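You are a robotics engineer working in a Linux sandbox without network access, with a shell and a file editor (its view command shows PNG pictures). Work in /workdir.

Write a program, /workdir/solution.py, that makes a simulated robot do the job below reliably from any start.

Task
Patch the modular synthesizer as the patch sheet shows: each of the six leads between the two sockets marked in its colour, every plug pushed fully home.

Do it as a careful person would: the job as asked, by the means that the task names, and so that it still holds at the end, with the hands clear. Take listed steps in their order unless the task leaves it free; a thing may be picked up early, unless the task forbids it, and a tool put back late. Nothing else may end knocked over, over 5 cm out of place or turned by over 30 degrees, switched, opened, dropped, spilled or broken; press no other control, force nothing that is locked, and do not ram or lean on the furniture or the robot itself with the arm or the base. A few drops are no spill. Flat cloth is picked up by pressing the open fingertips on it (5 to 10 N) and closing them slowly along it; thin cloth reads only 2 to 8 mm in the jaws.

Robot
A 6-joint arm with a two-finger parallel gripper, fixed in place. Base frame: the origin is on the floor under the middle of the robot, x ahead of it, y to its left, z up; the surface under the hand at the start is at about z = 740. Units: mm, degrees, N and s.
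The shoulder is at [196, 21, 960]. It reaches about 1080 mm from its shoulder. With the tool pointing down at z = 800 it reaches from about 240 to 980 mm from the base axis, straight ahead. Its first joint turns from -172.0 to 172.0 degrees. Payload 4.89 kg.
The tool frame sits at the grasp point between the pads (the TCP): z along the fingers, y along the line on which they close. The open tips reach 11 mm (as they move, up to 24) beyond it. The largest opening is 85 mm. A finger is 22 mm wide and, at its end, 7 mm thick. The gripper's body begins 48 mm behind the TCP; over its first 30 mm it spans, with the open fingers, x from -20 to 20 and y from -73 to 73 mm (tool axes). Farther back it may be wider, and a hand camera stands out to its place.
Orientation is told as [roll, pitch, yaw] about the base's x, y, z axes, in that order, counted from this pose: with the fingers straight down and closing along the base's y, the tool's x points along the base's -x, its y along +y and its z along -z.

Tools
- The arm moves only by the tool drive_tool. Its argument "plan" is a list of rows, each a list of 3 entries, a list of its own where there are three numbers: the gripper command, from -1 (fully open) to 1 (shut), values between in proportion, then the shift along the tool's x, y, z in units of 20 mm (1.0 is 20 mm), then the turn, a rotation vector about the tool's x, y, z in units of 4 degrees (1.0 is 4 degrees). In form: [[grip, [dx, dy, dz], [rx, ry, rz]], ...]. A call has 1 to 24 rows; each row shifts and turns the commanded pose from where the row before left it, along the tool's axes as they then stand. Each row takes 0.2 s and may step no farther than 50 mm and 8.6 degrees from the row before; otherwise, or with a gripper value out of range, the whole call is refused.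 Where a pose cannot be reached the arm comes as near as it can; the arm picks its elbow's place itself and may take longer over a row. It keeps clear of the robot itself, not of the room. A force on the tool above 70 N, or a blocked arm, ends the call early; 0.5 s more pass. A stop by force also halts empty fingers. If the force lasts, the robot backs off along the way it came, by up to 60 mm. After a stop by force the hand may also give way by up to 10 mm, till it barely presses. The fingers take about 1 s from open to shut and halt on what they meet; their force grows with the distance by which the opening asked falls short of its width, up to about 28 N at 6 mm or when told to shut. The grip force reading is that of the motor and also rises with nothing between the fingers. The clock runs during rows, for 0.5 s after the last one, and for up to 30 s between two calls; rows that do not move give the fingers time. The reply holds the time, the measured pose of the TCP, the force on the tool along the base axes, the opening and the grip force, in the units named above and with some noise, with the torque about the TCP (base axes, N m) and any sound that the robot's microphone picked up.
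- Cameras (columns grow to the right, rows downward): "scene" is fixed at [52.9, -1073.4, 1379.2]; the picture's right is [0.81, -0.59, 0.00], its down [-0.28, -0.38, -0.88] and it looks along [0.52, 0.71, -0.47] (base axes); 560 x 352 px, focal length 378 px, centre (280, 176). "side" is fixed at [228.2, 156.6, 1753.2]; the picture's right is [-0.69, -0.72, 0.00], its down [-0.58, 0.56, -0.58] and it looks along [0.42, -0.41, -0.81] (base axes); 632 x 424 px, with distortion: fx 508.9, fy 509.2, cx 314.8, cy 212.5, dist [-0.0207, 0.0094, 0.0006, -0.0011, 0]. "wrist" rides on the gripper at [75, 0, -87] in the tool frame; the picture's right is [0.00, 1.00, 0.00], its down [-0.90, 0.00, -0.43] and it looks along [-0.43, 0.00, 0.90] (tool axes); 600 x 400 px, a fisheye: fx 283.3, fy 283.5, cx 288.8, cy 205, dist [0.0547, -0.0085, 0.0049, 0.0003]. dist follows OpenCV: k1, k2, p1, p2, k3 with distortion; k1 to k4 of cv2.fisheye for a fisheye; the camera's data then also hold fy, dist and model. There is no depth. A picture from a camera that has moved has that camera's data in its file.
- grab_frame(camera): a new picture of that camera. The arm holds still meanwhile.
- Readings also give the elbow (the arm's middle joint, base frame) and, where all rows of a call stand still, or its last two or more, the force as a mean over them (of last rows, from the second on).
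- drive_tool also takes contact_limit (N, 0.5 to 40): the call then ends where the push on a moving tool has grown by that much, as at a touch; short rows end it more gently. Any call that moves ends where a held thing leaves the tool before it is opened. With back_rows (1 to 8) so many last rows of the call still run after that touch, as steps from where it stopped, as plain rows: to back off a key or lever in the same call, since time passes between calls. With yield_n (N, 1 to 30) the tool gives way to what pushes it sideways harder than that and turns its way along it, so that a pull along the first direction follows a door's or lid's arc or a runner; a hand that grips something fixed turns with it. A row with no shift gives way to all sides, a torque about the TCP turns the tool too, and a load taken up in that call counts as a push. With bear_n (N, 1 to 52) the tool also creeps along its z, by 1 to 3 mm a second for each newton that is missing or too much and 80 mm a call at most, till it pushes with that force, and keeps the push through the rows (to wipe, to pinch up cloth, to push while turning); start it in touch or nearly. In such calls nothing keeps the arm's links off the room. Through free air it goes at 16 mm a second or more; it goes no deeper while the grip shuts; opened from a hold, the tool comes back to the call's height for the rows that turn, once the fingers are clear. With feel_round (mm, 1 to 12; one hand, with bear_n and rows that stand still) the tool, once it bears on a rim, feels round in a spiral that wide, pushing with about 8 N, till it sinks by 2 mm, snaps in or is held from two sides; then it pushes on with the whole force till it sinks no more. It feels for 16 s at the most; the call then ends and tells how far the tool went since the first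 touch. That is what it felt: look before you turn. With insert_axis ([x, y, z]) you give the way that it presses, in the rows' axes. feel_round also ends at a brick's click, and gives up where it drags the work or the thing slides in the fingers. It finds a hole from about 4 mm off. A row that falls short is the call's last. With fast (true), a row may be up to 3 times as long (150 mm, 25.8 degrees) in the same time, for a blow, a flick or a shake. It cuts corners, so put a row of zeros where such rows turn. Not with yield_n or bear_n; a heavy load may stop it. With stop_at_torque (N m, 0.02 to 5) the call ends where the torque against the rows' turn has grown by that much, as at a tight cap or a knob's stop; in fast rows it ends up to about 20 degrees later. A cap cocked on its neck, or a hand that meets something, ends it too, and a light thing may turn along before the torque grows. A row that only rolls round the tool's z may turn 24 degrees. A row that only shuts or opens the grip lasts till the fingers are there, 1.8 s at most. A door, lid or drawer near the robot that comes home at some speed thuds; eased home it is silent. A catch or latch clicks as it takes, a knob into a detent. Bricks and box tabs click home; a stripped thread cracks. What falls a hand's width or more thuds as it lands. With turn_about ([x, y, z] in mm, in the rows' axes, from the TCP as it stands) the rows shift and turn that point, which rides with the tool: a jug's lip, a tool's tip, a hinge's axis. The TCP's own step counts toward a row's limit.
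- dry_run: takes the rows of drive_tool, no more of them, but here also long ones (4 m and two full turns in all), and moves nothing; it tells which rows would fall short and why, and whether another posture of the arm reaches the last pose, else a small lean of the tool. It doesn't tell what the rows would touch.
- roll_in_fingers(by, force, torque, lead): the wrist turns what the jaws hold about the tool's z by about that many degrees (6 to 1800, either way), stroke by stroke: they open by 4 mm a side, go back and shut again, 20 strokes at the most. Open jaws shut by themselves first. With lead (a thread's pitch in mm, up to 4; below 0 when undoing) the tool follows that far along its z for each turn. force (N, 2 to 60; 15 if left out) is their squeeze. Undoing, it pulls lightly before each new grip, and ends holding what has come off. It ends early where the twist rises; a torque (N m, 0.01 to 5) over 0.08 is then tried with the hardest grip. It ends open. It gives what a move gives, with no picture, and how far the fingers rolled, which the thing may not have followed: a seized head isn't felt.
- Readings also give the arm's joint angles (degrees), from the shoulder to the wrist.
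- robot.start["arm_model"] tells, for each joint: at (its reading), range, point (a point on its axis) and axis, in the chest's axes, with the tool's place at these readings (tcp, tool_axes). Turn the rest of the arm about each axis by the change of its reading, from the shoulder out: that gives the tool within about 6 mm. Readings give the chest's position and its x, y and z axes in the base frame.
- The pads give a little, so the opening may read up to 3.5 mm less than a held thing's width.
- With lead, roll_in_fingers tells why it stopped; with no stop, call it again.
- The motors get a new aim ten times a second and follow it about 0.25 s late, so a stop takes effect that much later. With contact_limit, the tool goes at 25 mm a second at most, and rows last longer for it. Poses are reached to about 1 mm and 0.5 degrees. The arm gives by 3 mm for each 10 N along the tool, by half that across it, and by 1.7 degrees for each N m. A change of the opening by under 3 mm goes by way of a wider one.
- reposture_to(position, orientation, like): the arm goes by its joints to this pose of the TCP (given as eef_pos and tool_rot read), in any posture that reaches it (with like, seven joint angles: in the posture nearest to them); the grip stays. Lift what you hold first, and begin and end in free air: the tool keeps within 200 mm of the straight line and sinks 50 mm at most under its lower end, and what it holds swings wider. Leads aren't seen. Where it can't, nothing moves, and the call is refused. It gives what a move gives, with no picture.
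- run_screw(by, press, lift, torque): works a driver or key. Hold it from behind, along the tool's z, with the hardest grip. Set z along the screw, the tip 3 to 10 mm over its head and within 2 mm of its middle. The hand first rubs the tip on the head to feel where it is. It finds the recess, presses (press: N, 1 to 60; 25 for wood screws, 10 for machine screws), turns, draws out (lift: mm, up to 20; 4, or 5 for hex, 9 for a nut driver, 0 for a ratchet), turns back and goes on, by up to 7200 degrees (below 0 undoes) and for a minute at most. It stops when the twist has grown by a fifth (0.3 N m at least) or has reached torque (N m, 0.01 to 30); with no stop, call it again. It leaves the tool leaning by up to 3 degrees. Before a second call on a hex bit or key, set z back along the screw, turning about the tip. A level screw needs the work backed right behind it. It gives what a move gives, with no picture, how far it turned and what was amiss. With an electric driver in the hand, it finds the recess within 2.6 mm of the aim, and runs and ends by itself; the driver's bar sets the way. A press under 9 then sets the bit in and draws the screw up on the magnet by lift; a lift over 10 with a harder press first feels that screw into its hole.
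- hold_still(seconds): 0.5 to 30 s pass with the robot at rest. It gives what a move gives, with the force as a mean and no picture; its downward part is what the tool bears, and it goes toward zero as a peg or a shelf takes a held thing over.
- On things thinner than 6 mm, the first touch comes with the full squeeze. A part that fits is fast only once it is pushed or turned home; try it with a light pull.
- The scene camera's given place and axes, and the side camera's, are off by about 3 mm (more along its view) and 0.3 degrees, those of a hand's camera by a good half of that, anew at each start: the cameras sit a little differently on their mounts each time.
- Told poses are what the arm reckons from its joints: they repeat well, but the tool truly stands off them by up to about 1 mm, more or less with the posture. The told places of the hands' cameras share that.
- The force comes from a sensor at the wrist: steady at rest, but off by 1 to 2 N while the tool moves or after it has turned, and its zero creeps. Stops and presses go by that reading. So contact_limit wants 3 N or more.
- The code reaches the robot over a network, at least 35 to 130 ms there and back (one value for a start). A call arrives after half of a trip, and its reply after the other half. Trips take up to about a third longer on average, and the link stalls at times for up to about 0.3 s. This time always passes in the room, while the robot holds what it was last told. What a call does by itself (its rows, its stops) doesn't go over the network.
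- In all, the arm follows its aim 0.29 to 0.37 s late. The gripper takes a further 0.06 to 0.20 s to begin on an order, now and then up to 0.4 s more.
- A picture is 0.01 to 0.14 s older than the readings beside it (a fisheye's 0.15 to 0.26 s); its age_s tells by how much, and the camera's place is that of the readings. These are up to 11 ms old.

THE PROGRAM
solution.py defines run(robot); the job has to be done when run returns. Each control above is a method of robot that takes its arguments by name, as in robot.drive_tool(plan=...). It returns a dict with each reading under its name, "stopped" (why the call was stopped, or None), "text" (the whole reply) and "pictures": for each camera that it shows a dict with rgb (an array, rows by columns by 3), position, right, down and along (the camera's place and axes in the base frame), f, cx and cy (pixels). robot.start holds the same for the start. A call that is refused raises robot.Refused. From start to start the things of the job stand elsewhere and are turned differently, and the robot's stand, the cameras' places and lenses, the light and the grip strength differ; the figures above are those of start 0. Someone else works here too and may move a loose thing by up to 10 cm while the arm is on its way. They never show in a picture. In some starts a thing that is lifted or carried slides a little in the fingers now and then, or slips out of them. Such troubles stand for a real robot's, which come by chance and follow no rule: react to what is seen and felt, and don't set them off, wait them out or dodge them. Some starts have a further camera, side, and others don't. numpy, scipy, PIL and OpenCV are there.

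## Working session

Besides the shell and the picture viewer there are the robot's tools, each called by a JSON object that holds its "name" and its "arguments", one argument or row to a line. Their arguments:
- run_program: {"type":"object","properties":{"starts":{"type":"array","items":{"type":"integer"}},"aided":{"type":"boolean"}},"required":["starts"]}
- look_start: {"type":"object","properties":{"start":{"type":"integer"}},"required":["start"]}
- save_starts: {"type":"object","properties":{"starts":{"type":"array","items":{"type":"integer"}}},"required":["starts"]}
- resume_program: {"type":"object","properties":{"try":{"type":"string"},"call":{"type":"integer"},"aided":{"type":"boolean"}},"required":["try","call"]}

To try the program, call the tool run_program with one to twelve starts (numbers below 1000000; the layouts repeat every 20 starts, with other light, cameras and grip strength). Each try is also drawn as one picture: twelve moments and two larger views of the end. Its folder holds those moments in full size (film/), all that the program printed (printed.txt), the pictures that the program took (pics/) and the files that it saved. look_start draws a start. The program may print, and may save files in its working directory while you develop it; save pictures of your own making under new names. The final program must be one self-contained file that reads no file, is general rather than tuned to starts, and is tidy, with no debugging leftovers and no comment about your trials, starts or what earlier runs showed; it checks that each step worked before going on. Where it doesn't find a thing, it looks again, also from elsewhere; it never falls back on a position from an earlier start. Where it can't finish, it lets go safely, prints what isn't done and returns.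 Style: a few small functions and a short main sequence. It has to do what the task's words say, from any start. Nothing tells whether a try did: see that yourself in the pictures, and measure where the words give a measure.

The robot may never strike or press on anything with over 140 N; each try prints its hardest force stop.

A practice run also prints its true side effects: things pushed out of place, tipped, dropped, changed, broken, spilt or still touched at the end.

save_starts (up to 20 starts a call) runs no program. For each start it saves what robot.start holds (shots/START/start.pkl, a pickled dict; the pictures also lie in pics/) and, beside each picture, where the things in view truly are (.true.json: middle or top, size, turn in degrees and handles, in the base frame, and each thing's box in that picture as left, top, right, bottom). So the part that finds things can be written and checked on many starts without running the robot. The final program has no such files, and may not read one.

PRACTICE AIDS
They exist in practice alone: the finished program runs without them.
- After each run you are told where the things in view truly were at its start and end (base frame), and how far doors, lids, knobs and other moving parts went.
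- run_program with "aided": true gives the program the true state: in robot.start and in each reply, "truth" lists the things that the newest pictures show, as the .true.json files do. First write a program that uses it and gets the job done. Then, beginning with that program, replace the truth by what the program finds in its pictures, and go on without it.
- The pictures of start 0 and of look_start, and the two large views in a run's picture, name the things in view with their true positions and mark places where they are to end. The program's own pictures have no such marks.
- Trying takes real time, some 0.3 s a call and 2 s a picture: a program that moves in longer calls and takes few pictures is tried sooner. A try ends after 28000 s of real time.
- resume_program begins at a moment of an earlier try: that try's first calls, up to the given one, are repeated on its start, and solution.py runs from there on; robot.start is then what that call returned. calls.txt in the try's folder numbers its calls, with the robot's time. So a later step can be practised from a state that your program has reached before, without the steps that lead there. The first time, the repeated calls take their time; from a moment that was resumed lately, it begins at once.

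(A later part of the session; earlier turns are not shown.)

{"name": "run_program", "arguments": {
  "starts": [1000,1001,1002,1003,1004,1005,1006,1007,1008,1009,1010,1011]
}}

```text
start 1000: the program ran to its end; ended at 1130 s after 502 calls; force stops 0; side effects: none; picture: runs/030_start1000/film.png
truly, at the start (base frame, mm): red patch lead middle [684.0, -678.0, 743.0]; red plug middle [769.0, -584.0, 746.0], turned -51.0 degrees; red plug middle [794.0, -615.0, 746.0], turned -51.0 degrees; blue patch lead middle [565.0, -109.0, 743.0]; blue plug middle [690.0, -90.0, 746.0], turned -90.0 degrees; blue plug middle [690.0, -130.0, 746.0], turned -90.0 degrees; yellow patch lead middle [718.0, -30.0, 747.0]; yellow plug middle [832.0, 22.0, 746.0], turned -75.0 degrees; yellow plug middle [843.0, -17.0, 746.0], turned -75.0 degrees; green patch lead middle [548.0, -524.0, 743.0]; green plug middle [669.0, -492.0, 746.0], turned -84.0 degrees; green plug middle [674.0, -531.0, 746.0], turned -84.0 degrees; white patch lead middle [540.0, -3.0, 743.0]; white plug middle [666.0, -2.0, 746.0], turned -98.0 degrees; white plug middle [660.0, -41.0, 746.0], turned -98.0 degrees; orange patch lead middle [515.0, -708.0, 743.0]
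truly, at the end (base frame, mm): red patch lead middle [515.0, -253.0, 814.0]; red plug middle [611.0, -204.0, 862.0], turned -86.0 degrees; red plug middle [615.0, -259.0, 862.0], turned 91.0 degrees; blue patch lead middle [518.0, -290.0, 779.0]; blue plug middle [622.0, -371.0, 788.0], turned -87.0 degrees; blue plug middle [611.0, -204.0, 825.0], turned -86.0 degrees; yellow patch lead middle [509.0, -275.0, 798.0]; yellow plug middle [615.0, -260.0, 825.0], turned 94.0 degrees; yellow plug middle [618.0, -315.0, 825.0], turned 93.0 degrees; green patch lead middle [509.0, -352.0, 827.0]; green plug middle [618.0, -315.0, 862.0], turned -87.0 degrees; green plug middle [622.0, -371.0, 862.0], turned -86.0 degrees; white patch lead middle [522.0, -413.0, 801.0]; white plug middle [625.0, -427.0, 862.0], turned -86.0 degrees; white plug middle [622.0, -371.0, 825.0], turned -86.0 degrees; orange patch lead middle [533.0, -401.0, 782.0]
blue lead: the pin did not find its socket
All six leads are patched.

start 1001: the program ran to its end; ended at 1086 s after 472 calls; force stops 0; side effects: none; picture: runs/030_start1001/film.png
truly, at the start (base frame, mm): red patch lead middle [878.0, -373.0, 743.0]; red plug middle [990.0, -315.0, 746.0], turned -71.0 degrees; red plug middle [1003.0, -352.0, 746.0], turned -71.0 degrees; blue patch lead middle [798.0, 98.0, 743.0]; blue plug middle [924.0, 117.0, 746.0], turned -91.0 degrees; blue plug middle [923.0, 77.0, 746.0], turned -90.0 degrees; yellow patch lead middle [656.0, 245.0, 743.0]; yellow plug middle [779.0, 274.0, 746.0], turned -86.0 degrees; yellow plug middle [782.0, 234.0, 746.0], turned -86.0 degrees; green patch lead middle [729.0, -336.0, 743.0]; green plug middle [850.0, -300.0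, 746.0], turned -82.0 degrees; green plug middle [855.0, -340.0, 746.0], turned -82.0 degrees; white patch lead middle [917.0, 137.0, 743.0]; white plug middle [1022.0, 175.0, 746.0], turned -58.0 degrees; white plug middle [1043.0, 142.0, 746.0], turned -58.0 degrees; orange patch lead middle [763.0, -456.0, 743.0]
truly, at the end (base frame, mm): red patch lead middle [681.0, -44.0, 818.0]; red plug middle [784.0, -56.0, 862.0], turned -86.0 degrees; red plug middle [781.0, 0.0, 862.0], turned -87.0 degrees; blue patch lead middle [688.0, -82.0, 782.0]; blue plug middle [781.0, 0.0, 825.0], turned 93.0 degrees; blue plug middle [789.0, -167.0, 788.0], turned 92.0 degrees; yellow patch lead middle [673.0, -89.0, 793.0]; yellow plug middle [787.0, -112.0, 825.0], turned -87.0 degrees; yellow plug middle [784.0, -56.0, 825.0], turned -87.0 degrees; green patch lead middle [690.0, -134.0, 817.0]; green plug middle [786.0, -112.0, 862.0], turned 93.0 degrees; green plug middle [789.0, -168.0, 862.0], turned -87.0 degrees; white patch lead middle [673.0, -215.0, 829.0]; white plug middle [792.0, -224.0, 862.0], turned -87.0 degrees; white plug middle [788.0, -168.0, 825.0], turned 93.0 degrees; orange patch lead middle [686.0, -180.0, 776.0]
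All six leads are patched.

start 1002: the program ran to its end; ended at 937 s after 409 calls; force stops 0; side effects: none; picture: runs/030_start1002/film.png
truly, at the start (base frame, mm): red patch lead middle [542.0, -341.0, 743.0]; red plug middle [667.0, -320.0, 746.0], turned -90.0 degrees; red plug middle [667.0, -360.0, 746.0], turned -90.0 degrees; blue patch lead middle [565.0, 141.0, 743.0]; blue plug middle [690.0, 160.0, 746.0], turned -90.0 degrees; blue plug middle [690.0, 120.0, 746.0], turned -90.0 degrees; yellow patch lead middle [655.0, 314.0, 743.0]; yellow plug middle [778.0, 342.0, 746.0], turned -86.0 degrees; yellow plug middle [780.0, 302.0, 746.0], turned -86.0 degrees; green patch lead middle [711.0, -303.0, 743.0]; green plug middle [818.0, -272.0, 746.0], turned -63.0 degrees; green plug middle [837.0, -307.0, 746.0], turned -63.0 degrees; white patch lead middle [675.0, 208.0, 743.0]; white plug middle [794.0, 250.0, 746.0], turned -80.0 degrees; white plug middle [801.0, 210.0, 746.0], turned -80.0 degrees; orange patch lead middle [666.0, -525.0, 743.0]
truly, at the end (base frame, mm): red patch lead middle [527.0, 14.0, 815.0]; red plug middle [624.0, 56.0, 862.0], turned -89.0 degrees; red plug middle [625.0, 0.0, 862.0], turned 91.0 degrees; blue patch lead middle [535.0, -29.0, 784.0]; blue plug middle [624.0, 56.0, 825.0], turned -89.0 degrees; blue plug middle [627.0, -112.0, 788.0], turned 91.0 degrees; yellow patch lead middle [520.0, -41.0, 791.0]; yellow plug middle [625.0, 0.0, 825.0], turned -89.0 degrees; yellow plug middle [626.0, -56.0, 825.0], turned 91.0 degrees; green patch lead middle [529.0, -56.0, 827.0]; green plug middle [627.0, -112.0, 862.0], turned -89.0 degrees; green plug middle [626.0, -56.0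, 862.0], turned -89.0 degrees; white patch lead middle [524.0, -172.0, 817.0]; white plug middle [629.0, -168.0, 862.0], turned -88.0 degrees; white plug middle [628.0, -112.0, 825.0], turned 91.0 degrees; orange patch lead middle [523.0, -121.0, 778.0]
All six leads are patched.

start 1003: the program ran to its end; ended at 999 s after 434 calls; force stops 0; side effects: none; picture: runs/030_start1003/film.png
truly, at the start (base frame, mm): red patch lead middle [694.0, -357.0, 743.0]; red plug middle [815.0, -319.0, 746.0], turned -82.0 degrees; red plug middle [820.0, -358.0, 746.0], turned -82.0 degrees; blue patch lead middle [539.0, 158.0, 743.0]; blue plug middle [666.0, 162.0, 746.0], turned -97.0 degrees; blue plug middle [661.0, 122.0, 746.0], turned -97.0 degrees; yellow patch lead middle [466.0, 245.0, 743.0]; yellow plug middle [591.0, 263.0, 746.0], turned -91.0 degrees; yellow plug middle [590.0, 223.0, 746.0], turned -91.0 degrees; green patch lead middle [606.0, -265.0, 743.0]; green plug middle [730.0, -243.0, 746.0], turned -89.0 degrees; green plug middle [731.0, -283.0, 746.0], turned -89.0 degrees; white patch lead middle [714.0, 272.0, 743.0]; white plug middle [831.0, 224.0, 746.0], turned -121.0 degrees; white plug middle [810.0, 190.0, 746.0], turned -121.0 degrees; orange patch lead middle [585.0, -417.0, 743.0]
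truly, at the end (base frame, mm): red patch lead middle [549.0, 57.0, 826.0]; red plug middle [645.0, 51.0, 862.0], turned 88.0 degrees; red plug middle [643.0, -5.0, 862.0], turned 88.0 degrees; blue patch lead middle [545.0, -25.0, 779.0]; blue plug middle [640.0, -116.0, 788.0], turned -92.0 degrees; blue plug middle [645.0, 51.0, 825.0], turned -91.0 degrees; yellow patch lead middle [532.0, -28.0, 788.0]; yellow plug middle [641.0, -61.0, 825.0], turned -92.0 degrees; yellow plug middle [643.0, -5.0, 825.0], turned -92.0 degrees; green patch lead middle [545.0, -74.0, 816.0]; green plug middle [642.0, -61.0, 862.0], turned 88.0 degrees; green plug middle [640.0, -117.0, 862.0], turned -92.0 degrees; white patch lead middle [531.0, -168.0, 818.0]; white plug middle [640.0, -117.0, 825.0], turned 88.0 degrees; white plug middle [638.0, -173.0, 862.0], turned 88.0 degrees; orange patch lead middle [539.0, -102.0, 784.0]
All six leads are patched.

start 1004: the program ran to its end; ended at 1049 s after 444 calls; force stops 0; side effects: none; picture: runs/030_start1004/film.png
truly, at the start (base frame, mm): red patch lead middle [721.0, -399.0, 743.0]; blue patch lead middle [746.0, 44.0, 743.0]; blue plug middle [872.0, 36.0, 746.0], turned -102.0 degrees; blue plug middle [863.0, -3.0, 746.0], turned -102.0 degrees; yellow patch lead middle [739.0, 138.0, 743.0]; yellow plug middle [865.0, 146.0, 746.0], turned -95.0 degrees; yellow plug middle [862.0, 106.0, 746.0], turned -95.0 degrees; green patch lead middle [560.0, -423.0, 743.0]; green plug middle [684.0, -396.0, 747.0], turned -88.0 degrees; green plug middle [684.0, -437.0, 746.0], turned -87.0 degrees; white patch lead middle [632.0, -19.0, 743.0]; white plug middle [757.0, 0.0, 746.0],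 turned -91.0 degrees; white plug middle [757.0, -40.0, 746.0], turned -91.0 degrees; orange patch lead middle [668.0, -555.0, 743.0]; orange plug middle [789.0, -591.0, 746.0], turned -116.0 degrees; orange plug middle [772.0, -627.0, 746.0], turned -116.0 degrees
truly, at the end (base frame, mm): red patch lead middle [567.0, -139.0, 818.0]; red plug middle [669.0, -157.0, 862.0], turned -91.0 degrees; red plug middle [670.0, -101.0, 862.0], turned -91.0 degrees; blue patch lead middle [569.0, -175.0, 784.0]; blue plug middle [670.0, -101.0, 825.0], turned 90.0 degrees; blue plug middle [668.0, -268.0, 788.0], turned 89.0 degrees; yellow patch lead middle [560.0, -190.0, 792.0]; yellow plug middle [670.0, -157.0, 825.0], turned -91.0 degrees; yellow plug middle [669.0, -212.0, 825.0], turned 89.0 degrees; green patch lead middle [574.0, -227.0, 813.0]; green plug middle [669.0, -213.0, 862.0], turned 89.0 degrees; green plug middle [668.0, -268.0, 862.0], turned -91.0 degrees; white patch lead middle [560.0, -299.0, 807.0]; white plug middle [667.0, -324.0, 862.0], turned -91.0 degrees; white plug middle [668.0, -269.0, 825.0], turned -90.0 degrees; orange patch lead middle [566.0, -278.0, 784.0]
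All six leads are patched.

start 1005: the program ran to its end; ended at 1109 s after 488 calls; force stops 0; side effects: none; picture: runs/030_start1005/film.png
truly, at the start (base frame, mm): red patch lead middle [691.0, -590.0, 743.0]; red plug middle [809.0, -545.0, 746.0], turned -78.0 degrees; red plug middle [818.0, -584.0, 746.0], turned -78.0 degrees; blue patch lead middle [570.0, -137.0, 745.0]; blue plug middle [693.0, -113.0, 746.0], turned 104.0 degrees; blue plug middle [691.0, -149.0, 748.0], turned 80.0 degrees; yellow patch lead middle [703.0, -18.0, 749.0]; yellow plug middle [823.0, -54.0, 746.0], turned -115.0 degrees; yellow plug middle [807.0, -91.0, 746.0], turned -115.0 degrees; green patch lead middle [588.0, -532.0, 743.0]; green plug middle [713.0, -513.0, 746.0], turned -90.0 degrees; green plug middle [713.0, -552.0, 746.0], turned -90.0 degrees; white patch lead middle [609.0, -49.0, 743.0]; white plug middle [722.0, 9.0, 746.0], turned -73.0 degrees; white plug middle [732.0, -30.0, 746.0], turned -72.0 degrees; orange patch lead middle [648.0, -702.0, 743.0]
truly, at the end (base frame, mm): red patch lead middle [541.0, -247.0, 814.0]; red plug middle [637.0, -201.0, 862.0], turned -87.0 degrees; red plug middle [640.0, -257.0, 862.0], turned 93.0 degrees; blue patch lead middle [550.0, -285.0, 779.0]; blue plug middle [645.0, -369.0, 788.0], turned 90.0 degrees; blue plug middle [636.0, -202.0, 825.0], turned -86.0 degrees; yellow patch lead middle [534.0, -302.0, 792.0]; yellow plug middle [640.0, -257.0, 825.0], turned -87.0 degrees; yellow plug middle [642.0, -313.0, 825.0], turned 93.0 degrees; green patch lead middle [539.0, -322.0, 830.0]; green plug middle [645.0, -369.0, 862.0], turned 93.0 degrees; green plug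 middle [642.0, -313.0, 862.0], turned -87.0 degrees; white patch lead middle [543.0, -395.0, 805.0]; white plug middle [644.0, -369.0, 825.0], turned 93.0 degrees; white plug middle [648.0, -425.0, 862.0], turned -87.0 degrees; orange patch lead middle [543.0, -382.0, 777.0]
All six leads are patched.

start 1006: the program ran to its end; ended at 950 s after 412 calls; force stops 0; side effects: none; picture: runs/030_start1006/film.png
truly, at the start (base frame, mm): red patch lead middle [730.0, -305.0, 744.0]; red plug middle [853.0, -264.0, 746.0], turned -80.0 degrees; red plug middle [854.0, -310.0, 747.0], turned -79.0 degrees; blue patch lead middle [671.0, 60.0, 743.0]; blue plug middle [793.0, 94.0, 746.0], turned -83.0 degrees; blue plug middle [798.0, 54.0, 746.0], turned -83.0 degrees; yellow patch lead middle [898.0, 406.0, 745.0]; yellow plug middle [1017.0, 412.0, 748.0], turned 99.0 degrees; yellow plug middle [1019.0, 369.0, 746.0], turned 71.0 degrees; green patch lead middle [839.0, -310.0, 743.0]; green plug middle [944.0, -241.0, 746.0], turned -65.0 degrees; green plug middle [961.0, -278.0, 746.0], turned -67.0 degrees; white patch lead middle [909.0, 334.0, 743.0]; white plug middle [1033.0, 291.0, 746.0], turned -118.0 degrees; white plug middle [1003.0, 262.0, 746.0], turned -111.0 degrees; orange patch lead middle [772.0, -376.0, 743.0]
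truly, at the end (base frame, mm): red patch lead middle [769.0, 58.0, 815.0]; red plug middle [867.0, 100.0, 862.0], turned -90.0 degrees; red plug middle [867.0, 44.0, 862.0], turned 90.0 degrees; blue patch lead middle [775.0, 16.0, 785.0]; blue plug middle [867.0, 99.0, 825.0], turned -90.0 degrees; blue plug middle [867.0, -68.0, 788.0], turned 90.0 degrees; yellow patch lead middle [758.0, 4.0, 792.0]; yellow plug middle [867.0, -12.0, 825.0], turned -90.0 degrees; yellow plug middle [867.0, 43.0, 825.0], turned 90.0 degrees; green patch lead middle [769.0, -53.0, 816.0]; green plug middle [867.0, -12.0, 862.0], turned -90.0 degrees; green plug middle [867.0, -68.0, 862.0], turned 90.0 degrees; white patch lead middle [756.0, -106.0, 821.0]; white plug middle [867.0, -69.0, 825.0], turned -90.0 degrees; white plug middle [868.0, -124.0, 862.0], turned 90.0 degrees; orange patch lead middle [765.0, -79.0, 786.0]
All six leads are patched.

start 1007: the program ran to its end; ended at 860 s after 383 calls; force stops 0; side effects: none; picture: runs/030_start1007/film.png
truly, at the start (base frame, mm): red patch lead middle [777.0, -446.0, 743.0]; red plug middle [890.0, -389.0, 746.0], turned -73.0 degrees; red plug middle [902.0, -428.0, 746.0], turned -73.0 degrees; blue patch lead middle [665.0, -9.0, 743.0]; blue plug middle [790.0, 10.0, 746.0], turned -90.0 degrees; yellow patch lead middle [748.0, 159.0, 743.0]; yellow plug middle [870.0, 193.0, 746.0], turned -83.0 degrees; yellow plug middle [875.0, 153.0, 746.0], turned -83.0 degrees; green patch lead middle [655.0, -437.0, 744.0]; green plug middle [777.0, -403.0, 746.0], turned -83.0 degrees; green plug middle [781.0, -444.0, 747.0], turned -84.0 degrees; white patch lead middle [740.0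, 52.0, 743.0]; white plug middle [855.0, 102.0, 746.0], turned -76.0 degrees; orange patch lead middle [792.0, -630.0, 743.0]; orange plug middle [903.0, -570.0, 746.0], turned -71.0 degrees; orange plug middle [916.0, -608.0, 746.0], turned -71.0 degrees
truly, at the end (base frame, mm): red patch lead middle [615.0, -128.0, 821.0]; red plug middle [722.0, -150.0, 862.0], turned -89.0 degrees; red plug middle [721.0, -94.0, 862.0], turned -89.0 degrees; blue patch lead middle [631.0, -179.0, 784.0]; blue plug middle [721.0, -94.0, 825.0], turned -89.0 degrees; blue plug middle [724.0, -262.0, 788.0], turned 91.0 degrees; yellow patch lead middle [613.0, -182.0, 789.0]; yellow plug middle [723.0, -206.0, 825.0], turned -89.0 degrees; yellow plug middle [722.0, -150.0, 825.0], turned -89.0 degrees; green patch lead middle [624.0, -227.0, 818.0]; green plug middle [723.0, -206.0, 862.0], turned 91.0 degrees; green plug middle [724.0, -262.0, 862.0], turned -89.0 degrees; white patch lead middle [621.0, -299.0, 802.0]; white plug middle [726.0, -318.0, 862.0], turned -89.0 degrees; white plug middle [724.0, -262.0, 825.0], turned -89.0 degrees; orange patch lead middle [620.0, -271.0, 779.0]
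All six leads are patched.

start 1008: the program ran to its end; ended at 1123 s after 476 calls; force stops 0; side effects: none; picture: runs/030_start1008/film.png
truly, at the start (base frame, mm): red patch lead middle [829.0, -431.0, 749.0]; red plug middle [949.0, -468.0, 746.0], turned -118.0 degrees; red plug middle [930.0, -503.0, 746.0], turned -118.0 degrees; blue patch lead middle [858.0, -34.0, 743.0]; blue plug middle [957.0, 43.0, 746.0], turned -59.0 degrees; blue plug middle [978.0, 8.0, 746.0], turned -59.0 degrees; yellow patch lead middle [686.0, 156.0, 743.0]; yellow plug middle [810.0, 179.0, 746.0], turned -88.0 degrees; yellow plug middle [811.0, 139.0, 746.0], turned -88.0 degrees; green patch lead middle [717.0, -435.0, 743.0]; green plug middle [837.0, -399.0, 746.0], turned -83.0 degrees; green plug middle [843.0, -439.0, 746.0], turned -83.0 degrees; white patch lead middle [720.0, 30.0, 743.0]; white plug middle [840.0, 71.0, 746.0], turned -80.0 degrees; white plug middle [846.0, 31.0, 746.0], turned -80.0 degrees; orange patch lead middle [668.0, -607.0, 743.0]
truly, at the end (base frame, mm): red patch lead middle [665.0, -144.0, 815.0]; red plug middle [762.0, -103.0, 862.0], turned -91.0 degrees; red plug middle [761.0, -159.0, 862.0], turned 95.0 degrees; blue patch lead middle [675.0, -212.0, 786.0]; blue plug middle [759.0, -270.0, 788.0], turned -91.0 degrees; blue plug middle [762.0, -103.0, 825.0], turned -91.0 degrees; yellow patch lead middle [652.0, -187.0, 787.0]; yellow plug middle [760.0, -214.0, 825.0], turned -91.0 degrees; yellow plug middle [761.0, -159.0, 825.0], turned -91.0 degrees; green patch lead middle [661.0, -232.0, 816.0]; green plug middle [760.0, -215.0, 862.0], turned 89.0 degrees; green plug middle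 [759.0, -270.0, 862.0], turned -91.0 degrees; white patch lead middle [655.0, -291.0, 804.0]; white plug middle [759.0, -271.0, 825.0], turned 89.0 degrees; white plug middle [758.0, -326.0, 862.0], turned -91.0 degrees; orange patch lead middle [656.0, -280.0, 776.0]
All six leads are patched.

start 1009: the program ran to its end; ended at 953 s after 422 calls; force stops 0; side effects: none; picture: runs/030_start1009/film.png
truly, at the start (base frame, mm): red patch lead middle [590.0, -574.0, 743.0]; red plug middle [716.0, -566.0, 746.0], turned -96.0 degrees; red plug middle [712.0, -607.0, 747.0], turned -94.0 degrees; blue patch lead middle [572.0, -109.0, 743.0]; blue plug middle [698.0, -95.0, 746.0], turned -92.0 degrees; blue plug middle [696.0, -135.0, 746.0], turned -92.0 degrees; yellow patch lead middle [560.0, 109.0, 743.0]; yellow plug middle [685.0, 93.0, 746.0], turned -106.0 degrees; yellow plug middle [674.0, 55.0, 746.0], turned -106.0 degrees; green patch lead middle [569.0, -504.0, 743.0]; green plug middle [694.0, -491.0, 746.0], turned -93.0 degrees; green plug middle [692.0, -531.0, 746.0], turned -93.0 degrees; white patch lead middle [703.0, -25.0, 743.0]; white plug middle [828.0, -13.0, 746.0], turned -94.0 degrees; white plug middle [826.0, -53.0, 746.0], turned -94.0 degrees; orange patch lead middle [659.0, -638.0, 744.0]
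truly, at the end (base frame, mm): red patch lead middle [511.0, -236.0, 829.0]; red plug middle [620.0, -198.0, 862.0], turned 90.0 degrees; red plug middle [620.0, -254.0, 862.0], turned 90.0 degrees; blue patch lead middle [522.0, -278.0, 779.0]; blue plug middle [620.0, -366.0, 788.0], turned -91.0 degrees; blue plug middle [620.0, -198.0, 825.0], turned -90.0 degrees; yellow patch lead middle [509.0, -282.0, 791.0]; yellow plug middle [620.0, -310.0, 825.0], turned -90.0 degrees; yellow plug middle [620.0, -254.0, 825.0], turned -90.0 degrees; green patch lead middle [509.0, -338.0, 827.0]; green plug middle [620.0, -310.0, 862.0], turned -90.0 degrees; green plug middle [620.0, -366.0, 862.0], turned -90.0 degrees; white patch lead middle [512.0, -414.0, 819.0]; white plug middle [620.0, -366.0, 825.0], turned 90.0 degrees; white plug middle [620.0, -422.0, 862.0], turned 90.0 degrees; orange patch lead middle [518.0, -375.0, 776.0]
All six leads are patched.

start 1010: the program ran to its end; ended at 1029 s after 447 calls; force stops 0; side effects: none; picture: runs/030_start1010/film.png
truly, at the start (base frame, mm): red patch lead middle [743.0, -404.0, 745.0]; red plug middle [870.0, -403.0, 746.0], turned -106.0 degrees; red plug middle [859.0, -442.0, 746.0], turned -106.0 degrees; blue patch lead middle [616.0, -3.0, 743.0]; blue plug middle [742.0, 9.0, 746.0], turned -94.0 degrees; blue plug middle [740.0, -31.0, 746.0], turned -94.0 degrees; yellow patch lead middle [753.0, 118.0, 743.0]; yellow plug middle [876.0, 138.0, 746.0], turned -86.0 degrees; yellow plug middle [879.0, 98.0, 746.0], turned -86.0 degrees; green patch lead middle [639.0, -463.0, 743.0]; green plug middle [760.0, -428.0, 746.0], turned -83.0 degrees; green plug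 middle [765.0, -468.0, 746.0], turned -83.0 degrees; white patch lead middle [562.0, 55.0, 743.0]; white plug middle [684.0, 89.0, 746.0], turned -84.0 degrees; white plug middle [688.0, 49.0, 746.0], turned -84.0 degrees; orange patch lead middle [754.0, -536.0, 743.0]
truly, at the end (base frame, mm): red patch lead middle [571.0, -106.0, 819.0]; red plug middle [667.0, -150.0, 862.0], turned -92.0 degrees; red plug middle [669.0, -94.0, 862.0], turned -92.0 degrees; blue patch lead middle [566.0, -170.0, 780.0]; blue plug middle [663.0, -262.0, 788.0], turned -93.0 degrees; blue plug middle [669.0, -94.0, 825.0], turned -92.0 degrees; yellow patch lead middle [561.0, -188.0, 786.0]; yellow plug middle [665.0, -206.0, 825.0], turned -93.0 degrees; yellow plug middle [667.0, -150.0, 825.0], turned -92.0 degrees; green patch lead middle [565.0, -216.0, 818.0]; green plug middle [665.0, -206.0, 862.0], turned 88.0 degrees; green plug middle [663.0, -262.0, 862.0], turned -92.0 degrees; white patch lead middle [564.0, -293.0, 804.0]; white plug middle [663.0, -262.0, 825.0], turned 88.0 degrees; white plug middle [661.0, -318.0, 862.0], turned -92.0 degrees; orange patch lead middle [562.0, -251.0, 788.0]
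All six leads are patched.

start 1011: the program ran to its end; ended at 1023 s after 453 calls; force stops 0; side effects: none; picture: runs/030_start1011/film.png
truly, at the start (base frame, mm): red patch lead middle [647.0, -494.0, 743.0]; red plug middle [770.0, -462.0, 746.0], turned -85.0 degrees; red plug middle [774.0, -502.0, 746.0], turned -85.0 degrees; blue patch lead middle [685.0, -21.0, 743.0]; yellow patch lead middle [737.0, 186.0, 743.0]; yellow plug middle [861.0, 206.0, 746.0], turned -90.0 degrees; yellow plug middle [862.0, 166.0, 746.0], turned -90.0 degrees; green patch lead middle [758.0, -384.0, 743.0]; green plug middle [882.0, -410.0, 746.0], turned -111.0 degrees; green plug middle [866.0, -447.0, 746.0], turned -112.0 degrees; white patch lead middle [705.0, 108.0, 743.0]; white plug middle [830.0, 123.0, 746.0], turned -92.0 degrees; white plug middle [828.0, 83.0, 746.0], turned -92.0 degrees; orange patch lead middle [754.0, -540.0, 743.0]; orange plug middle [881.0, -531.0, 746.0], turned -101.0 degrees; orange plug middle [874.0, -571.0, 746.0], turned -101.0 degrees
truly, at the end (base frame, mm): red patch lead middle [610.0, -146.0, 819.0]; red plug middle [712.0, -104.0, 862.0], turned -88.0 degrees; red plug middle [714.0, -160.0, 862.0], turned 92.0 degrees; blue patch lead middle [612.0, -181.0, 783.0]; blue plug middle [712.0, -104.0, 825.0], turned 92.0 degrees; blue plug middle [717.0, -271.0, 788.0], turned 91.0 degrees; yellow patch lead middle [599.0, -192.0, 799.0]; yellow plug middle [715.0, -215.0, 825.0], turned -89.0 degrees; yellow plug middle [714.0, -160.0, 825.0], turned -88.0 degrees; green patch lead middle [610.0, -266.0, 835.0]; green plug middle [715.0, -216.0, 862.0], turned 92.0 degrees; green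 plug middle [717.0, -271.0, 862.0], turned 91.0 degrees; white patch lead middle [617.0, -309.0, 802.0]; white plug middle [717.0, -272.0, 825.0], turned 92.0 degrees; white plug middle [718.0, -327.0, 862.0], turned -89.0 degrees; orange patch lead middle [612.0, -280.0, 777.0]
All six leads are patched.
```

```bash
cd /workdir && ls runs/030_start1000/pics | tail -8; ls runs/030_start1000; cat dev/t52.py; cat $(ls runs/030_start1000/pics/*.json | tail -1)
```

```text
552_wrist.json
552_wrist.png
554_wrist.json
554_wrist.png
556_wrist.json
556_wrist.png
558_wrist.json
558_wrist.png
calls.txt
film
film.png
pics
printed.txt
solution.py
from tools import *
ims=[]
for r in sys.argv[1:]:
    fs=sorted(glob.glob('/workdir/runs/'+r.replace('_','_start')+'/v*.pkl'),key=lambda f:int(f.split('/v')[-1][:-4]))
    for f in fs[-3:]:
        v=loadv(f); px=v.project(SOCKETS); c=np.int32(px.mean(0)); ims.append(cv2.resize(v.rgb[c[1]-80:c[1]+70,c[0]-135:c[0]+135][::-1,::-1],(405,225),interpolation=cv2.INTER_CUBIC))
save('a.png',grid(ims,3))
{"position": [491.3, -405.5, 1024.1], "right": [-0.0634, 0.998, -0.0001], "down": [0.812, 0.0517, 0.5813], "along": [0.5801, 0.0367, -0.8137], "f": 283.3, "cx": 288.8, "cy": 205.0, "fy": 283.5, "dist": [0.0547, -0.0085, 0.0049, 0.0003], "model": "fisheye", "age_s": 0.199}
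```

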